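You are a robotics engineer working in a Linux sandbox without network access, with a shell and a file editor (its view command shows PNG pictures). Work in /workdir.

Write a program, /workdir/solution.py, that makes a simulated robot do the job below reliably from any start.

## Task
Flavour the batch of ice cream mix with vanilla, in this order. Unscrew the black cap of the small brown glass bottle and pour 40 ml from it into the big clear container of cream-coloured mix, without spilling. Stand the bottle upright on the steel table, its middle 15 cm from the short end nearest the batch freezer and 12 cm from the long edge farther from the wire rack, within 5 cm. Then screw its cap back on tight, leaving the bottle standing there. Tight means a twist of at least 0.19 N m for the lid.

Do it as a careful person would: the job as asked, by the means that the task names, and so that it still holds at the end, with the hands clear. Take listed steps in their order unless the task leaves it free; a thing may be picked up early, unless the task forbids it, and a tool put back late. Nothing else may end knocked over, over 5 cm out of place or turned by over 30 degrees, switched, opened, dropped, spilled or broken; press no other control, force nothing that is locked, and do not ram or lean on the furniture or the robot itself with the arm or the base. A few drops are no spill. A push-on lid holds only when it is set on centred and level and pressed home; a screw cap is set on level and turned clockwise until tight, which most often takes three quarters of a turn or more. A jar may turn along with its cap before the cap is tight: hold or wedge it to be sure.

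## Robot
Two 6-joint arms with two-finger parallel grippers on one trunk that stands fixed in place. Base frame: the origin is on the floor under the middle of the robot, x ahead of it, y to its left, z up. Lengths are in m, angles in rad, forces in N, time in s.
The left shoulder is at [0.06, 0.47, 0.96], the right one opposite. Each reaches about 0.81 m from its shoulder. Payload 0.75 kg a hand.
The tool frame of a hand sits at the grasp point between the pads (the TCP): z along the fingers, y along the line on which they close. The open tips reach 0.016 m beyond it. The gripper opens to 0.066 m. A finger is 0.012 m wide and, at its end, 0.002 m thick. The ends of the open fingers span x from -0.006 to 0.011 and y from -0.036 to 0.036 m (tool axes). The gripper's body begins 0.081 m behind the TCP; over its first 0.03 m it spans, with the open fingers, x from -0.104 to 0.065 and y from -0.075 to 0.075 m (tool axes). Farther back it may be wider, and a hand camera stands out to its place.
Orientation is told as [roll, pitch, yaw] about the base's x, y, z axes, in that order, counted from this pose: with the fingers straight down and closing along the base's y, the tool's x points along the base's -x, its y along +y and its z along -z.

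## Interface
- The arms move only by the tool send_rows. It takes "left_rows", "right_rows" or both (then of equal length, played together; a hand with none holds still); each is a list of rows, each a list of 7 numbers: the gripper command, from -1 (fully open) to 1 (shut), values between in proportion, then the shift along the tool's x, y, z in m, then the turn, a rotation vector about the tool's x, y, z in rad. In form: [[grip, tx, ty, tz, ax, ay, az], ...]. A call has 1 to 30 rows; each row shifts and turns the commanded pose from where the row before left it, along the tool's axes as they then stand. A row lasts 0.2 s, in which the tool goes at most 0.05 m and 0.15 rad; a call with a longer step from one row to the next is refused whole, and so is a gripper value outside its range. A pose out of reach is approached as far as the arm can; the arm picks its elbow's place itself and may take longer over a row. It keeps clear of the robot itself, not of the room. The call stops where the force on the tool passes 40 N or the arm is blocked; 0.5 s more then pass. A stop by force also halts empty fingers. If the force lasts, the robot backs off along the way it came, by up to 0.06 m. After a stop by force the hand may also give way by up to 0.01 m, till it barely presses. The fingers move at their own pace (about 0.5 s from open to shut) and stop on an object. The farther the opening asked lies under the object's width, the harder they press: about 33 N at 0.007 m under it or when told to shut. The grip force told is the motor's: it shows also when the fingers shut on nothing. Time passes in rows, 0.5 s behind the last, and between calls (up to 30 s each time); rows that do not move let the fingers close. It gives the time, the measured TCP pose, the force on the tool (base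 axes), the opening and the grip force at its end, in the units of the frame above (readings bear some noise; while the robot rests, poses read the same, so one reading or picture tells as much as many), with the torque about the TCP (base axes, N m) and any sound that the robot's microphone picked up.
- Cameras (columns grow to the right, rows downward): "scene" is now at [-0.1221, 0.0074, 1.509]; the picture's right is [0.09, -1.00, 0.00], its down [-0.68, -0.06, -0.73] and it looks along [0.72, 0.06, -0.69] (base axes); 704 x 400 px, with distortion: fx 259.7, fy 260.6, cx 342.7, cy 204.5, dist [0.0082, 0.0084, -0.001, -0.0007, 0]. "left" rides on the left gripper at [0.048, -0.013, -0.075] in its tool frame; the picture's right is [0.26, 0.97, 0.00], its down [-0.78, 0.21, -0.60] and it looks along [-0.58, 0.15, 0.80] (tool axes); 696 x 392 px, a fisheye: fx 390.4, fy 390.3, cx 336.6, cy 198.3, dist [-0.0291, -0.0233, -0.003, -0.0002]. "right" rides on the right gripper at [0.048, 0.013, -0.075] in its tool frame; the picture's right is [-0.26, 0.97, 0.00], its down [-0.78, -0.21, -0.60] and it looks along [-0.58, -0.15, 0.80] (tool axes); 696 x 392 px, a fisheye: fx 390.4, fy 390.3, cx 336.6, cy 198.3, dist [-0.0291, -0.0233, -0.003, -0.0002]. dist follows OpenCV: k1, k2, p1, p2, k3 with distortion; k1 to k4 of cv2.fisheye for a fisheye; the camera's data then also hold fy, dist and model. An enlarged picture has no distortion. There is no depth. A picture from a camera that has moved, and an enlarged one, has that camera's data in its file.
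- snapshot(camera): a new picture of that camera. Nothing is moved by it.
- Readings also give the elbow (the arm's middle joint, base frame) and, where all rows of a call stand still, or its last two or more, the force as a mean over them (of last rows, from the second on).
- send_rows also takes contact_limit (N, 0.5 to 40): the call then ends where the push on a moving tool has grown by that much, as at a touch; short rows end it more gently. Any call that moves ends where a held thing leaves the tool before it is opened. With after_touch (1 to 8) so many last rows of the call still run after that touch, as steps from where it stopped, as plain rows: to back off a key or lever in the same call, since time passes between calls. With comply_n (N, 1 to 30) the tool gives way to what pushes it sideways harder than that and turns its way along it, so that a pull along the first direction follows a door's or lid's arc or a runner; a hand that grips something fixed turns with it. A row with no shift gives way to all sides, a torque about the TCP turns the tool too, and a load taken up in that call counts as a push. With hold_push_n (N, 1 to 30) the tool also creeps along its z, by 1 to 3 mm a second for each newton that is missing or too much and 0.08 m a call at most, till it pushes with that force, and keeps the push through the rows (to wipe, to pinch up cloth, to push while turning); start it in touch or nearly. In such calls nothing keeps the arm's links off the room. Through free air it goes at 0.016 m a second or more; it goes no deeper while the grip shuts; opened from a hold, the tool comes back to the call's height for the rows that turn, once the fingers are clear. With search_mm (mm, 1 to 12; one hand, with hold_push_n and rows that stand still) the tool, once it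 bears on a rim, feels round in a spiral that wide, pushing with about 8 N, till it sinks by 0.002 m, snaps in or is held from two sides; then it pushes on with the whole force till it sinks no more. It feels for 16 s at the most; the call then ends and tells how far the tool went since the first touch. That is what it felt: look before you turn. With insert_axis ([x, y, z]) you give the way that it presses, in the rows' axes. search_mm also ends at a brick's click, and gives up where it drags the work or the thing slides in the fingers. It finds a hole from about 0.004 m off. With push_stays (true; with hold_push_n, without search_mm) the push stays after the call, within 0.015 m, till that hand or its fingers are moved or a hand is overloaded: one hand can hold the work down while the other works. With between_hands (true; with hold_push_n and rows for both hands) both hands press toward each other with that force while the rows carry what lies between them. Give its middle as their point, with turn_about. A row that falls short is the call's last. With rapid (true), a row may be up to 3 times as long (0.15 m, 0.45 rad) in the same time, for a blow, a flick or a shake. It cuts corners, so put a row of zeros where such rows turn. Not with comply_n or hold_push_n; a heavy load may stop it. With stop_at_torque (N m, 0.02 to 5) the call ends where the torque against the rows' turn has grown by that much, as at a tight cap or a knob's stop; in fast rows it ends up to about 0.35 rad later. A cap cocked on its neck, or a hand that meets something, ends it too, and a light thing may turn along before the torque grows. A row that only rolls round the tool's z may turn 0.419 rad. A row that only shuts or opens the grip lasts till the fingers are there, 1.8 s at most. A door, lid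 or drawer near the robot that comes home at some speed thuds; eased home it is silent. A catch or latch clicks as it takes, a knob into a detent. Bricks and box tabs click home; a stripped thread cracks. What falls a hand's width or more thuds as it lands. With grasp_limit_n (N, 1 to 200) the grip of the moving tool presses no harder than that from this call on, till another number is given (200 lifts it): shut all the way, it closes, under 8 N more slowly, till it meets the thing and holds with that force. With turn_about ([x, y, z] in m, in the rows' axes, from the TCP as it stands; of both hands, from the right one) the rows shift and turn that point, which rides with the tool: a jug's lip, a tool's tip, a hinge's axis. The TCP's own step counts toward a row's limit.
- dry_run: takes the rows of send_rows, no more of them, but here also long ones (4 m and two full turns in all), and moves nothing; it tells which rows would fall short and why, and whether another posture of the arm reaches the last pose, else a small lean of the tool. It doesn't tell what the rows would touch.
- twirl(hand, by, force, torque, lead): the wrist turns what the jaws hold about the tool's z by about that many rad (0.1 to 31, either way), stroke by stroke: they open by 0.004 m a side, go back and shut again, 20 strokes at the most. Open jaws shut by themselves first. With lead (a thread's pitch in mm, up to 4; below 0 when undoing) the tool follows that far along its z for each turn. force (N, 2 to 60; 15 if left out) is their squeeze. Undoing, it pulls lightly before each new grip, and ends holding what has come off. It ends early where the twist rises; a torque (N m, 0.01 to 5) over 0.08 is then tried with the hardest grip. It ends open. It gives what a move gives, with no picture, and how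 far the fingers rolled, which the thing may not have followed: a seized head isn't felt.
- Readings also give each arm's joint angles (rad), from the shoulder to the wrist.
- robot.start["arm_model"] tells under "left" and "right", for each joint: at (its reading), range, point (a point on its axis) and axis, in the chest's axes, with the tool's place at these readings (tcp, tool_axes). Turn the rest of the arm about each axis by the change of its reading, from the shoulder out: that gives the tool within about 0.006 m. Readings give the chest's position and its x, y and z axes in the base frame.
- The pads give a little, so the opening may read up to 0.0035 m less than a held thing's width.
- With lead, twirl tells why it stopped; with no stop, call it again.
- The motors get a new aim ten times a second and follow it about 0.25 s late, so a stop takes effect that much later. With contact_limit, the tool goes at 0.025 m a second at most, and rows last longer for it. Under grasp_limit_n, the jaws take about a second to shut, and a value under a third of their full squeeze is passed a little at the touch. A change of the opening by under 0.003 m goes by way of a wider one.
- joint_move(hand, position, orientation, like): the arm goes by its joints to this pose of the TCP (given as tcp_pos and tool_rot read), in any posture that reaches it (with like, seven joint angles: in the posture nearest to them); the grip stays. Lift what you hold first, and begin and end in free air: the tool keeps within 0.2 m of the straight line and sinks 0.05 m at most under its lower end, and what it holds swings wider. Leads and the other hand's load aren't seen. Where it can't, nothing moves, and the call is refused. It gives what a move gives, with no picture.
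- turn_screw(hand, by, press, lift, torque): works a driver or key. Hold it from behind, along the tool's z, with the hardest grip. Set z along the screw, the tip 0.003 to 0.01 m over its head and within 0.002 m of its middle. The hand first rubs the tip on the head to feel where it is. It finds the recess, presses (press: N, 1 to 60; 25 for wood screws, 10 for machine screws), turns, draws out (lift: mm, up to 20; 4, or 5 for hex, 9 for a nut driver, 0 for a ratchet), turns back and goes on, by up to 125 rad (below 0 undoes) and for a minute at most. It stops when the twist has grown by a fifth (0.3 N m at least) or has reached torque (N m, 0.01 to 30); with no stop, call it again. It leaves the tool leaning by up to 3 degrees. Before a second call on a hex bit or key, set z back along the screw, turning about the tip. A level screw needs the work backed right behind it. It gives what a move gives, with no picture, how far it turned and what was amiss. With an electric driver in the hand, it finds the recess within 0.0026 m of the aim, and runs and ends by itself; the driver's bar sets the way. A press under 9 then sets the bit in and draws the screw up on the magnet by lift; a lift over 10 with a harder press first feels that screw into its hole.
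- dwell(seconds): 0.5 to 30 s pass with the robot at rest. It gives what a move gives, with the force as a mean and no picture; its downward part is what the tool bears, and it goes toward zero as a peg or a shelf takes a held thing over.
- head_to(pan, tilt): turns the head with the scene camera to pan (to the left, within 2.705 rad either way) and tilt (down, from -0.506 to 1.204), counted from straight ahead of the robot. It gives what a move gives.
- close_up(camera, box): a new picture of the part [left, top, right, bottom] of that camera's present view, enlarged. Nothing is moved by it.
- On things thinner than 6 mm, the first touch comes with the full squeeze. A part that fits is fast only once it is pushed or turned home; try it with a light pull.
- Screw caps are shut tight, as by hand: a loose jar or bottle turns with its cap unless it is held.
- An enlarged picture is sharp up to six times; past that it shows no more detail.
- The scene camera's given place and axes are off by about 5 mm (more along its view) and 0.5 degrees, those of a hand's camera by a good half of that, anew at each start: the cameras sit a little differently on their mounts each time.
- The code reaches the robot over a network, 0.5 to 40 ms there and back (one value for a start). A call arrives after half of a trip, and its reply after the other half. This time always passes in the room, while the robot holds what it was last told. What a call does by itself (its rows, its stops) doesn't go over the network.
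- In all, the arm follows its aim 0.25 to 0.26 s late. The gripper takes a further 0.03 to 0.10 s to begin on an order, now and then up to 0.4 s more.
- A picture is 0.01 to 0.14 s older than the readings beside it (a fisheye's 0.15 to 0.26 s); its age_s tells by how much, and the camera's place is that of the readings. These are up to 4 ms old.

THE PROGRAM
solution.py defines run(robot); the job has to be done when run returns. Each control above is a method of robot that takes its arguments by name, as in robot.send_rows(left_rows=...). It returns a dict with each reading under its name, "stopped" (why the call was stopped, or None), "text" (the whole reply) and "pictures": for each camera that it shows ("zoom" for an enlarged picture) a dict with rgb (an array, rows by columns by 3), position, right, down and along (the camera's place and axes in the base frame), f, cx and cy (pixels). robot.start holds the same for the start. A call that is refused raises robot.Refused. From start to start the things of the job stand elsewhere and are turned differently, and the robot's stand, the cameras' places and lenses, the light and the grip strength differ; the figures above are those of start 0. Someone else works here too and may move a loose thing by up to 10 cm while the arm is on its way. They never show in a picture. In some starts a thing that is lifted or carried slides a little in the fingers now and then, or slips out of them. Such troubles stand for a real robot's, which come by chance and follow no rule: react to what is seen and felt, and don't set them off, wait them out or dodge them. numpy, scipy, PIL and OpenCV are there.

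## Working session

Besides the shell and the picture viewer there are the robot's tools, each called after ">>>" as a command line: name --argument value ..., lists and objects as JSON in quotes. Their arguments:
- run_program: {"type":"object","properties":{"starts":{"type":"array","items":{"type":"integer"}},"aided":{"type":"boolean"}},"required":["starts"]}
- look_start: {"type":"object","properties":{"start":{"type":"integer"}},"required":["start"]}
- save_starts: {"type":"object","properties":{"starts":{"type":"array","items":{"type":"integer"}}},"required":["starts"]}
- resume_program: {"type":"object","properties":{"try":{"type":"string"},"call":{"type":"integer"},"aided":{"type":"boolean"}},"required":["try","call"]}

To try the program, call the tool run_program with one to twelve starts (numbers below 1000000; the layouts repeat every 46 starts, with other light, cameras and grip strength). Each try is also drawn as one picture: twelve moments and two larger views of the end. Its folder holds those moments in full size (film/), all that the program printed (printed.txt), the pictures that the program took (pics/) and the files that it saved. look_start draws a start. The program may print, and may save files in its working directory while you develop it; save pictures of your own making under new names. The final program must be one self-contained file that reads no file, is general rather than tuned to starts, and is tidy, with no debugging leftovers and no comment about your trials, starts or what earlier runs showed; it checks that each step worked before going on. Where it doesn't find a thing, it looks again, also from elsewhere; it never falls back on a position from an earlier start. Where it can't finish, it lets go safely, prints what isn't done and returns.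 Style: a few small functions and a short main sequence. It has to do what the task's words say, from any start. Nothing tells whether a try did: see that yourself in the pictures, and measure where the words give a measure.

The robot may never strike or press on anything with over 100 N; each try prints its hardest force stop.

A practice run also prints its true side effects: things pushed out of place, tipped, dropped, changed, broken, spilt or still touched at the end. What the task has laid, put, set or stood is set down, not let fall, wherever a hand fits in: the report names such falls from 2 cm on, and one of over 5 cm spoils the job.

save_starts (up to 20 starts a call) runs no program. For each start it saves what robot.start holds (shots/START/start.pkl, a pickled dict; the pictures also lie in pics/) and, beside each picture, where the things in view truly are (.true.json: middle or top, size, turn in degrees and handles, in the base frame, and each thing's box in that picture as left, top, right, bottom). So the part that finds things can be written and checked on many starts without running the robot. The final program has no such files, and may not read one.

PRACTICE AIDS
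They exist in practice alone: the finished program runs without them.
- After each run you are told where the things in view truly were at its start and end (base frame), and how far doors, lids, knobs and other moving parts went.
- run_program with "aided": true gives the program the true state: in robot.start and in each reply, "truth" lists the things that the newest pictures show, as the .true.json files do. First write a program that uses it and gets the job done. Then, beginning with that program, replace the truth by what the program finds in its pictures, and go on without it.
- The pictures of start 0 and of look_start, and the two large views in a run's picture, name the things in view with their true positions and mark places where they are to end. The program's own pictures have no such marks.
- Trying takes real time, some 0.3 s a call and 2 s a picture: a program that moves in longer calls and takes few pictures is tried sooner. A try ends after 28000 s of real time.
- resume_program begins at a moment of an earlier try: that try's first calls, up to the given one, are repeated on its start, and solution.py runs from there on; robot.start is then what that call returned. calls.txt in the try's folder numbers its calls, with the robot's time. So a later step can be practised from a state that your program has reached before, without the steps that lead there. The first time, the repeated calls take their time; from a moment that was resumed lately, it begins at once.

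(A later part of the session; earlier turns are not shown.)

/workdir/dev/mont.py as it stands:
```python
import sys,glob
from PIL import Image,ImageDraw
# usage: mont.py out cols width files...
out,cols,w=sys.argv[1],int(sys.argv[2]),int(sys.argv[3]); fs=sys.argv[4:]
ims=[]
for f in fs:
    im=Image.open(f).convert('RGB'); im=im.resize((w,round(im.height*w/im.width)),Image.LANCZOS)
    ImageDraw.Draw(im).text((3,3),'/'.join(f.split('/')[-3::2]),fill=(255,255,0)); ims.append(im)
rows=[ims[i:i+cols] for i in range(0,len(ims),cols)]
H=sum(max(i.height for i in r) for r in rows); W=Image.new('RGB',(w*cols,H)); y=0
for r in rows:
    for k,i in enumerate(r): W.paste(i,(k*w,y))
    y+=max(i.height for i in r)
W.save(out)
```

View /workdir/pics/a.png

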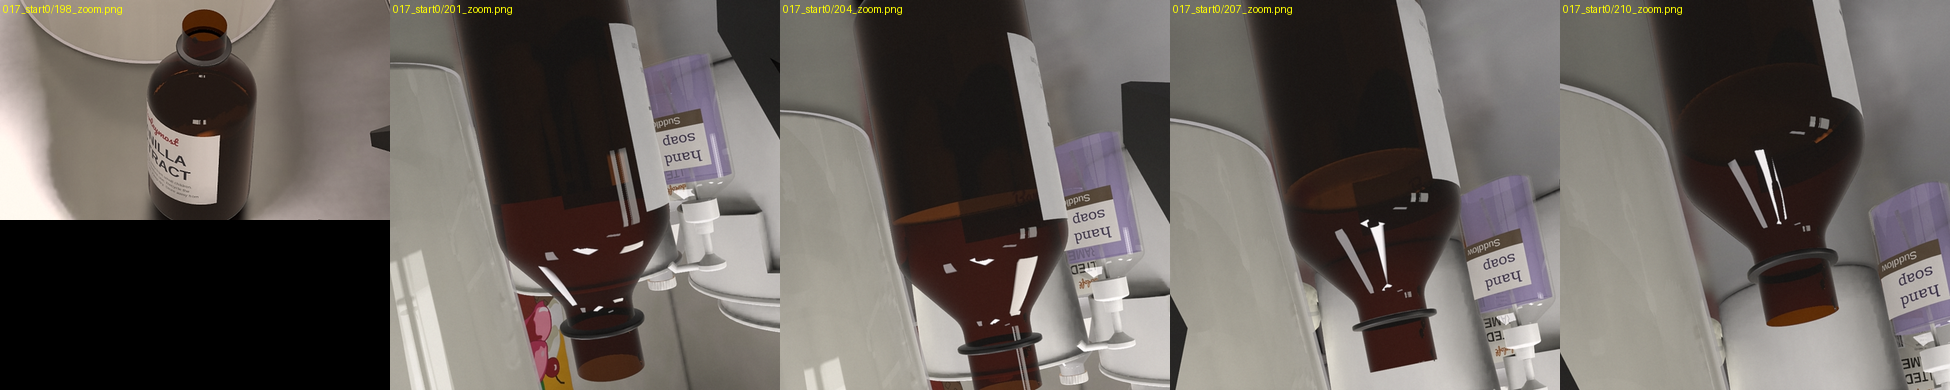

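```bash
cd /workdir; ls; ls runs | tail -20; cat dev/lib.py
```

```text
dev
last
pics
runs
shots
solution.py
start0
t1.py
t2.py
tab.py
002_start1
004_start0
005_start0
006_start5
007_start31
008_start0
009_start0
010_start0
011_start0
012_start0
013_start0
014_start0
015_start0
016_start0
017_start0
import numpy as np, cv2
from scipy.spatial.transform import Rotation as Rot
UP=np.array([0,0,1.]); TZ=0.89
R0=np.diag([-1.,1,-1])
SH={'left':np.array([.06,.47,.96]),'right':np.array([.06,-.47,.96])}
def rv(v): return Rot.from_rotvec(v).as_matrix()
def unit(v): v=np.asarray(v,float); return v/np.linalg.norm(v)
def pose(r,h):
    return np.array(r[h+'_tcp_pos']), Rot.from_euler('xyz',r[h+'_tool_rot']).as_matrix()@R0
def radial(h,p):
    d=np.asarray(p)[:2]-SH[h][:2]; return np.arctan2(d[1],d[0])
def toolR(yaw,pitch,roll=0):
    """pitch: below horizontal (pi/2 = straight down)"""
    return rv([0,0,yaw])@rv([0,pitch-np.pi/2,0])@R0@rv([0,0,roll])
def truth(r,name):
    return [t for t in r.get('truth',[]) if t['name']==name]
def f3(v,n=3): return np.round(np.asarray(v,float),n).tolist()
class Arm:
    def __init__(s,robot,h):
        s.robot=robot; s.h=h; s.grip=-1; s.r=robot.start
        s.cp,s.cR=pose(s.r,h)
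    def now(s): return pose(s.r,s.h)
    def rows(s,rows,**kw):
        s.r=s.robot.send_rows(**{s.h+'_rows':[[float(x) for x in r] for r in rows]},**kw)
        if s.r['stopped']: print('  STOP',s.h,s.r['stopped'])
        return s.r
    def path(s,poses,step=0.03,turn=0.12,frm=None,**kw):
        p,R=frm or s.now(); rows=[]
        for p1,R1 in poses:
            w=Rot.from_matrix(R.T@R1).as_rotvec()
            n=max(1,int(np.ceil(max(np.linalg.norm(p1-p)/step,np.linalg.norm(w)/turn))))
            d=(p1-p)/n
            for i in range(n):
                rows.append([s.grip,*(R.T@d),*(w/n)]); R=R@rv(w/n)
            p=p1
        for i in range(0,len(rows),30):
            s.rows(rows[i:i+30],**kw)
            if s.r['stopped']: break
        return s.r
    def go(s,p,R=None,**kw):
        p=np.asarray(p,float)
        if R is None: R=s.now()[1]
        s.path([(p,R)],**kw); s.rep(p,R); return s.r
    def rep(s,p,R):
        q,Q=s.now()
        print(s.h,'t',s.r['t'],'at',f3(q,4),'err mm',f3((q-p)*1000,1),'deg',f3(np.degrees(Rot.from_matrix(Q@R.T).as_rotvec()),1),'q',s.r[s.h+'_joint angles'],'F',s.r[s.h+'_contact_force'],'w',s.r[s.h+'_grip_width'])
    def setgrip(s,g,n=1,**kw):
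        s.grip=g; s.rows([[g,0,0,0,0,0,0]]*n,**kw)
        print(s.h,'grip',s.r[s.h+'_grip_width'],s.r[s.h+'_gripper_force'])
def project(P,X):
    d=np.asarray(X,float)-P['position']
    x,y,z=d@P['right'],d@P['down'],d@P['along']
    if P.get('model')=='fisheye':
        r=np.hypot(x,y); th=np.arctan2(r,z); k=P['dist']
        s=th*(1+k[0]*th**2+k[1]*th**4+k[2]*th**6+k[3]*th**8)/np.maximum(r,1e-9)
        a,b=x*s,y*s
    else:
        a,b=x/z,y/z
        if 'dist' in P:
            k=P['dist']; r2=a*a+b*b; g=1+k[0]*r2+k[1]*r2*r2+k[4]*r2**3
            a,b=a*g+2*k[2]*a*b+k[3]*(r2+2*a*a), b*g+k[2]*(r2+2*b*b)+2*k[3]*a*b
    return np.stack([P['cx']+P['f']*a,P['cy']+P.get('fy',P['f'])*b],-1)
def zoom_on(robot,cam,X,half,P=None):
    P=P or robot.snapshot(camera=cam)['pictures'][cam]
    u,v=project(P,X); h=half*P['f']/np.linalg.norm(X-P['position'])
    return robot.close_up(camera=cam,box=[float(u-h),float(v-h),float(u+h),float(v+h)])
L1,L2,L3,A0=0.3059,0.300,0.1997,0.1974
def ik(h,p,R,near=None):
    w=p-L3*R[:,2]-SH[h]; yaw=np.arctan2(w[1],w[0]); r=np.hypot(w[0],w[1]); d=np.linalg.norm(w)
    if d>L1+L2: return None
    e=np.arctan2(r,w[2]); a=np.arccos((L1*L1+d*d-L2*L2)/(2*L1*d)); b=np.arccos((L2*L2+d*d-L1*L1)/(2*L2*d))
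    q2=e-a-A0; q4=e+b-q2
    F=rv([0,0,yaw])@rv([0,q2+q4,0])
    M=F.T@R
    sg=1 if h=='right' else -1
    out=[]
    for s in (1,-1):
        q6=s*np.arccos(np.clip(M[2,2],-1,1))
        q5=np.arctan2(s*M[1,2],s*M[0,2]) if abs(q6)>1e-3 else 0.
        N=(rv([0,0,q5])@rv([0,q6,0])).T@M
        q7=np.arctan2(N[1,0],N[0,0])
        out.append([sg*yaw,q2,0,q4,sg*q5,q6,sg*q7])
    return min(out,key=lambda q:abs(q[4]))
def jgo(s,p,R,rep=True):
    p=np.asarray(p,float); q=ik(s.h,p,R)
    s.r=s.robot.joint_move(hand=s.h,position=p.tolist(),orientation=Rot.from_matrix(R@R0).as_euler('xyz').tolist(),like=[float(x) for x in q])
    if s.r['stopped']: print('  STOP',s.r['stopped'])
    if rep: print('J',f3(q),end=' '); s.rep(p,R)
Arm.jgo=jgo
def rad(h,d,yaw,z): return SH[h]*[1,1,0]+[d*np.cos(yaw),d*np.sin(yaw),z]
import warnings; warnings.simplefilter('ignore')
BAND=np.array([0.0015,0.014,0,0.006,0.006,0.006,0.010])
def fk(h,q):
    sg=1 if h=='right' else -1
    Z=rv([0,0,sg*q[0]]); F=Z@rv([0,q[1]+q[3],0])
    R=F@rv([0,0,sg*q[4]])@rv([0,q[5],0])@rv([0,0,sg*q[6]])
    return SH[h]+L1*(Z@rv([0,q[1]+A0,0]))[:,2]+L2*F[:,2]+L3*R[:,2],R
def diff(a,b): return np.r_[b[0]-a[0],Rot.from_matrix(b[1]@a[1].T).as_rotvec()]
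def jac(h,q):
    a=fk(h,q); return np.array([diff(a,fk(h,q+1e-5*e))/1e-5 for e in np.eye(7)]).T
def joints(s): return np.array(s.r[s.h+'_joint angles'])
Arm.joints=joints
W=np.array([1,1,1,.15,.15,.15])
def dq_for(h,q,e):
    J=jac(h,q)*W[:,None]
    return np.linalg.solve(J.T@J+0.012**2*np.eye(7),J.T@(e*W))
def jgo(s,p,R,rep=True):
    p=np.asarray(p,float); q=ik(s.h,p,R); q0=s.joints()
    s.r=s.robot.joint_move(hand=s.h,position=p.tolist(),orientation=Rot.from_matrix(R@R0).as_euler('xyz').tolist(),like=[float(x) for x in q])
    s.slack=np.sign(s.joints()-q0)*BAND
    if s.r['stopped']: print('  STOP',s.r['stopped'])
    if rep: print('J',end=' '); s.rep(p,R)
Arm.jgo=jgo
Arm.slack=np.zeros(7)
def step(s,p,R,v=0.02,**kw):
    q=s.joints(); a=s.now(); e=diff(a,(p,R)); dq=dq_for(s.h,q,e)
    move=np.abs(dq)>np.array([.0008,.0012,1,.002,.005,.004,.005])
    extra=np.where(move,np.sign(dq)*BAND-s.slack,0)
    x=jac(s.h,q)@extra
    s.path([(p+x[:3],rv(x[3:])@R)],step=v,**kw)
    got=s.joints()-q
    s.slack=np.clip(s.slack+extra+(dq-got)*(np.abs(dq)<0.03)+(np.abs(dq)>=0.03)*np.sign(dq),-BAND,BAND)
def to(s,p,R,tol=0.0012,atol=0.012,n=8,v=0.02,rep=True,**kw):
    p=np.asarray(p,float); log=[]
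    for i in range(n):
        e=diff(s.now(),(p,R)); log.append(round(float(np.linalg.norm(e[:3]))*1000,1))
        if np.linalg.norm(e[:3])<tol and np.linalg.norm(e[3:])<atol: break
        step(s,p,R,v,**kw)
        if s.r['stopped']: break
    if rep: print(log,end=' '); s.rep(p,R)
Arm.to=to
```

```bash
cd /workdir; cat dev/vis.py; echo ------; cat solution.py; ls dev
```

```text
import numpy as np, cv2, json
from scipy import ndimage as ndi
from scipy.optimize import least_squares
from lib import *
def load(f):
    P={k:(np.array(v) if isinstance(v,list) else v) for k,v in json.load(open(f[:-4]+'.json')).items()}
    P['rgb']=cv2.imread(f)[:,:,::-1].copy(); return P
def frame(axis):
    z=unit(axis); x=unit(np.cross([0.3,0.9,0.1] if abs(z[1])<.8 else [1,0,0],z)); return np.c_[x,np.cross(z,x),z]
def densify(profile,ds=0.0008,da=0.02):
    """(r, z, normal angle) samples along a lathe profile, fanned at convex corners"""
    P=np.array(profile,float); out=[]; prev=None
    for a,b in zip(P[:-1],P[1:]):
        ang=np.arctan2(-(b-a)[0],(b-a)[1])
        if prev is not None and ang>prev+1e-6:
            out+=[(*a,t) for t in np.arange(prev,ang,da)]
        n=max(1,int(np.linalg.norm(b-a)/ds))
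        out+=[(*(a+(b-a)*(i+.5)/n),ang) for i in range(n)]; prev=ang
    return np.array(out)
def outline(profile,C):
    """points and normals (own frame) of a lathe shape's silhouette seen from C"""
    S=densify(profile); r,z,a=S.T; nr,nz=np.cos(a),np.sin(a)
    c=(nr*r+nz*(z-C[2]))/(np.maximum(nr,1e-6)*np.hypot(C[0],C[1])+1e-12); ok=np.abs(c)<1
    r,z,nr,nz,c=[np.tile(v[ok],2) for v in (r,z,nr,nz,c)]
    phi=np.arctan2(C[1],C[0])+np.arccos(c)*np.repeat([1,-1],ok.sum())
    X=np.c_[r*np.cos(phi),r*np.sin(phi),z]; N=np.c_[nr*np.cos(phi),nr*np.sin(phi),nz]
    P=np.array(profile); d=X-C; d/=np.linalg.norm(d,axis=1)[:,None]
    Q=(X+N*0.0004)[:,None]+d[:,None]*np.linspace(-.12,.12,121)[None,:,None]
    inside=np.hypot(Q[...,0],Q[...,1])<np.interp(Q[...,2],P[:,1]+1e-9*np.arange(len(P)),P[:,0],left=-1,right=-1)
    keep=~inside.any(1)
    return X[keep],N[keep]
def draw(P,pts,out,scale=1,col=(0,255,0),img=None):
    im=cv2.resize(P['rgb'][:,:,::-1].copy(),None,fx=scale,fy=scale,interpolation=cv2.INTER_CUBIC) if img is None else img
    for u,v in pts:
        if abs(u)<5000 and abs(v)<5000: cv2.circle(im,(int(round((u+.5)*scale-.5)),int(round((v+.5)*scale-.5))),1,col,-1)
    if out: cv2.imwrite(out,im)
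    return im
BODY=[(0,0),(.027,0),(.0287,.001),(.0295,.003),(.0295,.083),(.0290,.0868),(.0272,.091),(.0239,.095),(.0142,.1066),(.0123,.1095),(.0115,.113),(.0115,.1174),(.0144,.1177),(.0144,.1191),(.0115,.1194)]
BOTTLE=BODY+[(.0115,.123),(.0146,.123),(.0146,.137),(.0137,.138),(0,.138)]
def rays(P,uv):
    uv=np.asarray(uv,float)
    a=(uv[...,0]-P['cx'])/P['f']; b=(uv[...,1]-P['cy'])/P.get('fy',P['f'])
    if P.get('model')=='fisheye':
        rd=np.hypot(a,b)+1e-12; th=rd.copy(); k=P['dist']
        for _ in range(12): th=rd/(1+k[0]*th**2+k[1]*th**4+k[2]*th**6+k[3]*th**8)
        a,b=a*np.tan(th)/rd,b*np.tan(th)/rd
    elif 'dist' in P:
        a,b=np.moveaxis(cv2.undistortPoints(np.stack([a,b],-1).reshape(-1,1,2),np.eye(3),np.array(P['dist'],float)).reshape(uv.shape),-1,0)
    d=P['along']+a[...,None]*P['right']+b[...,None]*P['down']
    return d/np.linalg.norm(d,axis=-1,keepdims=True)
def tones(P,sigma=0.9):
    return cv2.GaussianBlur(np.log(P['rgb'].astype(np.float32)+22),(0,0),sigma)
def sample(img,uv):
    return cv2.remap(img,uv[...,0].astype(np.float32),uv[...,1].astype(np.float32),cv2.INTER_LINEAR,borderMode=cv2.BORDER_REPLICATE)
def contour(P,profile,pos,axis,spacing=3):
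    F=frame(axis); X,N=outline(profile,F.T@(P['position']-pos))
    X=X@F.T+pos; N=N@F.T; uv=project(P,X)
    n=project(P,X+N*1e-4)-uv; n/=np.linalg.norm(n,axis=1)[:,None]
    h,w=P['rgb'].shape[:2]
    ok=(uv>3).all(1)&(uv<[w-4,h-4]).all(1)
    i=np.flatnonzero(ok); i=i[np.unique(np.floor(uv[i]/spacing),axis=0,return_index=True)[1]]
    return X[i],uv[i],n[i]
def motions(P,X,uv,pivot,axis):
    F=frame(axis); D=[np.broadcast_to(e,X.shape) for e in np.eye(3)]+[np.cross(F[:,k],X-pivot) for k in (0,1)]
    return np.stack([(project(P,X+d*1e-5)-uv)/1e-5 for d in D],-1)
def edge_strength(T,uv,n,offs):
    """signed step (outside brighter is positive) and colour step across the normal at each offset"""
    t=np.c_[-n[:,1],n[:,0]]
    pts=uv[:,None]+n[:,None]*offs[None,:,None]
    d=sum(sample(T,pts+t[:,None]*k+n[:,None])-sample(T,pts+t[:,None]*k-n[:,None]) for k in (-1.5,0,1.5))/3
    return np.linalg.norm(d,axis=-1)*np.where(d.sum(-1)>0,1,.5)/1.73
def coarse(P,T,profile,pos,axis,reach,depth,tilts=(0,)):
    view=unit(pos+axis*profile[-1][1]/2-P['position']); V=frame(view); px=P['f']/np.linalg.norm(pos+axis*profile[-1][1]/2-P['position'])
    st=max(2.5/px,reach/16); g=np.arange(-reach,reach+1e-9,st)
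    G=cv2.GaussianBlur(T.mean(2),(0,0),st*px*.45); gx=cv2.Sobel(G,cv2.CV_32F,1,0)/8; gy=cv2.Sobel(G,cv2.CV_32F,0,1)/8
    m=np.hypot(gx,gy); k=1/(m+0.03); gx,gy=gx*k,gy*k
    D=np.array(np.meshgrid(g,g)).reshape(2,-1).T@V[:,:2].T
    best=(-9,pos,axis); mid=profile[-1][1]/2
    for dz in depth:
        for t in tilts:
            ax=rv(view*t)@axis; p=pos+view*dz+(axis-ax)*mid
            X,uv,n=contour(P,profile,p,ax,5)
            if len(X)<10: continue
            q=project(P,X[None]+D[:,None]); a,b=sample(gx,q),sample(gy,q)
            inside=(q>0).all(-1)&(q<P['rgb'].shape[1::-1]).all(-1)
            al=a*n[:,0]+b*n[:,1]; ac=np.abs(a*n[:,1]-b*n[:,0])
            s=np.where(inside,np.clip(np.maximum(al,-.5*al)-ac,0,1),0.15).mean(1); i=s.argmax()
            if s[i]>best[0]: best=(s[i],p+D[i],ax)
    return best
def refine(P,T,profile,pos,axis,sig_pos=0.02,sig_tilt=0.06,axis0=None,sig_z=None):
    pos0=pos.copy(); axis0=axis if axis0 is None else axis0; mid=profile[-1][1]/2
    for w in (7,5,4,3,2.5,2,2):
        X,uv,n=contour(P,profile,pos,axis)
        if len(X)<10: return pos,axis,0
        offs=np.arange(-w,w+.01,.25); E=edge_strength(T,uv,n,offs)
        peak=np.zeros_like(E); peak[:,1:-1]=(E[:,1:-1]>=E[:,:-2])&(E[:,1:-1]>=E[:,2:])
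        i=(peak*E/(E+.1)*np.exp(-.5*(offs/w)**2)).argmax(1); e=(E*peak)[np.arange(len(i)),i]; r=offs[i]
        wt=e**2/(e**2+.06**2); F=frame(axis); pivot=pos+axis*mid
        J=np.einsum('ij,ijk->ik',n,motions(P,X,uv,pivot,axis))
        pr=1/np.array([sig_pos,sig_pos,sig_z or sig_pos,sig_tilt,sig_tilt])**2*3
        x0=np.r_[pos0-pos,np.cross(axis,axis0)@F[:,:2]]; x=np.zeros(5)
        for _ in range(8):
            k=wt/(1+((r-J@x)/(w/4))**2)**2
            x=np.linalg.solve(J.T@(J*k[:,None])+np.diag(pr),J.T@(k*r)+pr*x0)
        axis=rv(F[:,:2]@x[3:])@axis; pos=pivot+x[:3]-axis*mid
    return pos,axis,float(np.mean((np.abs(r-J@x)<1.2)&(e>.04)))
def fit(P,profile,pos,axis=UP,reach=0.015,depth=(-.012,-.006,0,.006,.012),tilts=(-.06,0,.06),**kw):
    T=tones(P); s,p,a=coarse(P,T,profile,np.asarray(pos,float),axis,reach,depth,tilts)
    return refine(P,T,profile,p,a,axis0=axis,**kw)
def hand_zoom(robot,cam,P,X,half):
    u,v=project(P,X); h=half*P['f']/np.linalg.norm(X-P['position'])
    return robot.close_up(camera=cam,box=[float(max(0,u-h)),float(max(0,v-h)),float(min(695,u+h)),float(min(391,v+h))])['pictures']['zoom']
FINGER=np.array([[0.0199,0.0544,-0.036],[0.0085,0.0333,0.0175],[-0.0016,0.033,0.0167],[-0.0178,0.0372,-0.0315]])
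def mounted(P,h,off):
    s=1 if h=='right' else -1
    al=unit([-.5767,-.1526*s,.8026]); ri=np.array([-.2558*s,.9667,0]); ri=unit(ri-al*(ri@al)); Q=rv(off[3:])
    return dict(P,position=np.array([.0483,.0126*s,-.0746])+off[:3],right=Q@ri,down=Q@np.cross(al,ri),along=Q@al)
def calibrate(P,h):
    F=FINGER; segs=[(F[0],F[1],.35,14),(F[1],F[2],.12,8),(F[2],F[3],.1,14)]
    X=np.vstack([p+(q-p)*np.linspace(a,.9,n)[:,None] for p,q,a,n in segs]); Tn=np.vstack([np.tile(q-p,(n,1)) for p,q,a,n in segs])
    X=np.vstack([X,X*[1,-1,1]]); Tn=np.vstack([Tn,-Tn*[1,-1,1]])
    off=np.zeros(6); C=mounted(P,h,off); t=project(C,X+Tn*1e-3)-project(C,X); t/=np.linalg.norm(t,axis=1)[:,None]; n=np.c_[-t[:,1],t[:,0]]
    g=np.arange(-.009,.0091,.0007); D=np.array(np.meshgrid(g,g,g)).reshape(3,-1).T; q=project(C,X[None]-D[:,None]); G=tones(P).mean(2)
    off[:3]=D[np.clip(sample(G,q+n*3)-sample(G,q-n*3),-.5,.5).mean(1).argmax()]
    G=cv2.GaussianBlur(P['rgb'].mean(2).astype(np.float32),(0,0),.8)
    for w in (4,3,2):
        uv=project(mounted(P,h,off),X); o=np.arange(-w,w+.01,.2); pts=uv[:,None]+n[:,None]*o[None,:,None]
        E=sample(G,pts+n[:,None])-sample(G,pts-n[:,None]); e=uv+n*o[E.argmax(1),None]; wt=E.max(1)>8
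        r=least_squares(lambda x:np.r_[((project(mounted(P,h,x),X)-e)*n).sum(1)*wt,x/np.repeat([.003,.002],3)*.5],off,loss='soft_l1',f_scale=.5,x_scale=1e-3); off=r.x
    return off,float(np.mean(wt&(np.abs(r.fun[:-6])<.8)))
def view(s,P=None):
    """hand picture with the calibrated camera, placed by the read tool pose"""
    P=P or s.robot.snapshot(camera=s.h)['pictures'][s.h]
    C=mounted(P,s.h,s.off); p,R=s.now()
    return dict(C,position=p+R@C['position'],right=R@C['right'],down=R@C['down'],along=R@C['along'])
Arm.view=view
def mkarm(robot,h,off=None):
    a=Arm(robot,h)
    if off is None: a.off,q=calibrate(robot.start['pictures'][h],h); print(h,'cal',f3(a.off*1000,1),q)
    else: a.off=np.array(off)/1000
    return a
import pickle
_n=[0]
def dbg(P,prof,p,a,tag=''):
    _n[0]+=1; draw(P,contour(P,prof,p,a,5)[1],f'd{_n[0]:02d}{tag}.png')
    pickle.dump((P,prof,p,a),open(f'd{_n[0]:02d}{tag}.pkl','wb'))
def tr(r,*names):
    for t in r.get('truth',[]):
        if t['name'] in names and t['centre'][1]<.45: print('   TRUE',t['name'][:7],t['centre'],'yaw',t['yaw'],'tilt',t['tilt'],{k:v for k,v in t.items() if k not in('name','centre','yaw','tilt','size','foot_top_z')})
def peek(robot,X,half=.08):
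    r=robot.snapshot(camera='scene'); tr(r,'lid','vanilla extract bottle')
    return zoom_on(robot,'scene',np.asarray(X),half,r['pictures']['scene'])
def resume(robot,offs):
    robot.start=robot.dwell(seconds=.5); return [mkarm(robot,h,o) for h,o in zip(('right','left'),offs)]
def extra(r): return {k:v for k,v in r.items() if not k.startswith(('left_','right_','chest','head','text','truth','pictures'))}
OFF0=([-3.8, -2.8, 4.6, 2.8, -1.3, 7.0],[-0.6, 0.4, 1.5, 0.8, 1.5, -3.1])
def held_volume(theta,wall=.002,floor=.003,lip=.135):
    P=np.array(BODY[3:11]+[(.0115,lip)]); z=np.arange(floor,lip,.0002)+.0001
    r=np.interp(z,P[:,1],P[:,0])-wall; r0=r[-1]
    x=np.clip(((lip-z)/np.tan(theta)-r0)/r,-1,1)
    return float((r*r*(np.arccos(-x)+x*np.sqrt(1-x*x))).sum()*.0002*1e6)
------
import sys; sys.path.insert(0,'/workdir/dev')
from vis import *
def run(robot):
    R,L=resume(robot,OFF0); R.grip=1; L.grip=1; pit=np.radians(12)
    b=np.array([.35,-.10,TZ]); yaw=radial('right',b); u=np.array([np.cos(yaw),np.sin(yaw),0]); G=toolR(yaw,pit)
    R.jgo(b+UP*.37,G); R.to(b+UP*.085,G,tol=.003)
    for i in range(14):
        R.rows([[1,*(G.T@-UP*.002),0,0,0]]); print(f3(R.now()[0],4),R.r['right_contact_force'],extra(R.r))
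        if i>4 and i%3==1: tr(robot.snapshot(camera='scene'),'vanilla extract bottle')
    R.setgrip(-1,2); R.rep(b,G)
    g=R.now()[0]; R.to(g-u*.1,G,tol=.003,v=.01)
    robot.head_to(pan=-.15,tilt=.8)
    b=np.array(truth(peek(robot,b+UP*.07,.06),'vanilla extract bottle')[0]['centre']); b[2]=TZ
    G=toolR(yaw,np.radians(36))
    for up in (.058,.09,.13,.17):
        R.to(b+UP*up-u*.11,G,tol=.003); P=R.view(); hand_zoom(robot,'right',P,b+UP*.075,.06)
__pycache__
lib.py
mont.py
offs.npy
vis.py
```

```bash
cd /workdir; ls runs/017_start0/pics; python3 dev/mont.py pics/m17.png 2 1392 runs/017_start0/pics/{201,204,207,210}_zoom.png; cat runs/017_start0/printed.txt | tail -20; cat shots/0/pics/000_scene.true.json | head -c 5000
```

```text
166_zoom.json
166_zoom.png
184_scene.json
184_scene.png
188_scene.json
188_scene.png
192_scene.json
192_scene.png
197_scene.json
197_scene.png
198_zoom.json
198_zoom.png
200_right.json
200_right.png
201_zoom.json
201_zoom.png
203_right.json
203_right.png
204_zoom.json
204_zoom.png
206_right.json
206_right.png
207_zoom.json
207_zoom.png
209_right.json
209_right.png
210_zoom.json
210_zoom.png
[0.3497, -0.0998, 0.9781] [2.0, 2.0, 6.2] {'stopped': None, 't': 136.6, "right joints allow a turn about the tool's z of": [2.967, -2.967]}
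[0.3497, -0.0996, 0.976] [1.1, 0.2, 5.4] {'stopped': None, 't': 137.4, "right joints allow a turn about the tool's z of": [2.967, -2.967]}
   TRUE vanilla [0.349, -0.103, 0.978] yaw -156.0 tilt 2 {}
[0.3497, -0.0997, 0.9743] [1.9, 1.3, 6.2] {'stopped': None, 't': 138.2, "right joints allow a turn about the tool's z of": [2.967, -2.967]}
[0.3498, -0.0998, 0.9721] [1.0, 0.9, 6.0] {'stopped': None, 't': 138.9, "right joints allow a turn about the tool's z of": [2.967, -2.967]}
[0.3499, -0.0997, 0.9704] [1.7, 0.7, 5.5] {'stopped': None, 't': 139.7, "right joints allow a turn about the tool's z of": [2.967, -2.967]}
   TRUE vanilla [0.349, -0.103, 0.973] yaw -156.0 tilt 2 {}
[0.3499, -0.0994, 0.9677] [1.8, 1.8, 5.8] {'stopped': None, 't': 140.5, "right joints allow a turn about the tool's z of": [2.967, -2.967]}
[0.3498, -0.0993, 0.9654] [0.3, 0.4, 5.7] {'stopped': None, 't': 141.2, "right joints allow a turn about the tool's z of": [2.967, -2.967]}
[0.3499, -0.0993, 0.9634] [-0.6, 0.7, 5.7] {'stopped': None, 't': 142.0, "right joints allow a turn about the tool's z of": [2.967, -2.967]}
   TRUE vanilla [0.35, -0.102, 0.966] yaw -156.0 tilt 2 {}
right grip 0.0659 0.0
right t 144.0 at [0.3499, -0.0994, 0.9631] err mm [-0.1, 0.6, 73.1] deg [1.9, -1.3, -0.1] q [0.909, 0.162, 0.0, 2.391, 0.007, -0.81, -0.002] F [-1.3, 0.9, -1.5] w 0.0659
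[100.0, 4.1, 1.5] right t 147.5 at [0.2877, -0.1787, 0.9618] err mm [-0.5, -0.6, -1.3] deg [-0.1, 0.2, 0.0] q [0.908, -0.11, 0.0, 2.735, 0.002, -0.84, 0.002] F [5.4, 9.2, -11.9] w 0.0659
   TRUE vanilla [0.353, -0.099, 0.957] yaw -156.0 tilt 0 {}
   TRUE lid [0.249, 0.198, 1.145] yaw -173.0 tilt 3 {}
[15.6, 2.6] right t 150.2 at [0.2841, -0.1871, 0.9462] err mm [-1.0, -1.5, -1.8] deg [-0.2, 0.0, 0.3] q [0.895, -0.272, 0.0, 2.576, -0.101, -0.103, 0.089] F [1.9, 1.7, -11.1] w 0.0659
[33.9, 1.6] right t 151.3 at [0.2852, -0.186, 0.9785] err mm [0.1, -0.4, -1.5] deg [-0.4, 0.1, -0.3] q [0.904, -0.358, 0.0, 2.508, -0.077, 0.058, 0.075] F [2.3, 1.6, -12.0] w 0.0659
[41.5, 1.8] right t 152.6 at [0.2836, -0.1847, 1.0204] err mm [-1.5, 0.9, 0.4] deg [0.2, -0.1, 0.5] q [0.901, -0.443, 0.0, 2.423, 0.058, 0.218, -0.065] F [2.6, 2.7, -9.7] w 0.0659
[39.6, 1.4] right t 153.6 at [0.2865, -0.1855, 1.0597] err mm [1.4, 0.1, -0.3] deg [-0.2, 0.2, 0.1] q [0.892, -0.487, 0.0, 2.311, 0.031, 0.38, -0.04] F [1.6, 2.2, -10.1] w 0.0659
{"time_s": 0.0, "things": [{"name": "vanilla extract bottle", "centre": [0.321, 0.051, 0.957], "size": [0.059, 0.059, 0.135], "yaw": -145.0, "tilt": 0, "foot_top_z": [0.89, 1.025], "box": [331, 227, 354, 264]}, {"name": "clear mix container", "centre": [0.545, -0.095, 1.032], "size": [0.218, 0.245, 0.284], "yaw": 95.0, "tilt": 0, "foot_top_z": [0.89, 1.174], "box": [362, 111, 446, 224]}, {"name": "big white pail", "centre": [0.45, 0.421, 1.007], "size": [0.31, 0.31, 0.235], "yaw": -20.0, "tilt": 0, "foot_top_z": [0.89, 1.125], "box": [144, 131, 276, 246]}, {"name": "tall white ice cream tub", "centre": [0.45, 0.421, 1.027], "size": [0.25, 0.246, 0.266], "yaw": -90.0, "tilt": 0, "foot_top_z": [0.894, 1.16], "box": [149, 119, 261, 187]}, {"name": "white tasting spoon",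 "centre": [0.471, 0.661, 0.951], "size": [0.166, 0.022, 0.004], "yaw": -50.0, "tilt": 48, "foot_top_z": [0.889, 1.014], "box": [150, 194, 160, 212]}, {"name": "soap pump", "centre": [0.479, 0.2, 1.066], "handles": [[0.475, 0.203, 1.072]], "moves": "slides", "axis": [0.0, 0.0, -1.0], "now": -0.0, "shut_open": [0.0, 0.013], "box": [291, 165, 305, 178]}, {"name": "white tasting spoon", "centre": [0.48, 0.678, 0.946], "size": [0.166, 0.022, 0.004], "yaw": -58.0, "tilt": 41, "foot_top_z": [0.889, 1.002], "box": [145, 192, 158, 209]}, {"name": "caramel-stained tasting spoon", "centre": [0.491, 0.686, 0.943], "size": [0.166, 0.022, 0.004], "yaw": -66.0, "tilt": 38, "foot_top_z": [0.89, 0.996], "box": [144, 191, 157, 205]}, {"name": "tub of tasting spoons", "centre": [0.49, 0.688, 0.946], "size": [0.146, 0.146, 0.112], "yaw": -90.0, "tilt": 0, "foot_top_z": [0.89, 1.002], "box": [120, 166, 172, 214]}, {"name": "lilac hand soap", "centre": [0.475, 0.203, 0.965], "size": [0.066, 0.044, 0.151], "yaw": 2.0, "tilt": 0, "foot_top_z": [0.89, 1.041], "box": [290, 177, 308, 221]}, {"name": "lid", "centre": [0.321, 0.051, 1.021], "size": [0.029, 0.029, 0.015], "yaw": -145.0, "tilt": 0, "foot_top_z": [1.013, 1.028], "box": [337, 218, 348, 231]}, {"name": "lid", "centre": [0.745, 0.528, 1.183], "size": [0.043, 0.043, 0.014], "yaw": -80.0, "tilt": 0, "foot_top_z": [1.176, 1.19], "box": [207, 85, 222, 95]}]}
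```

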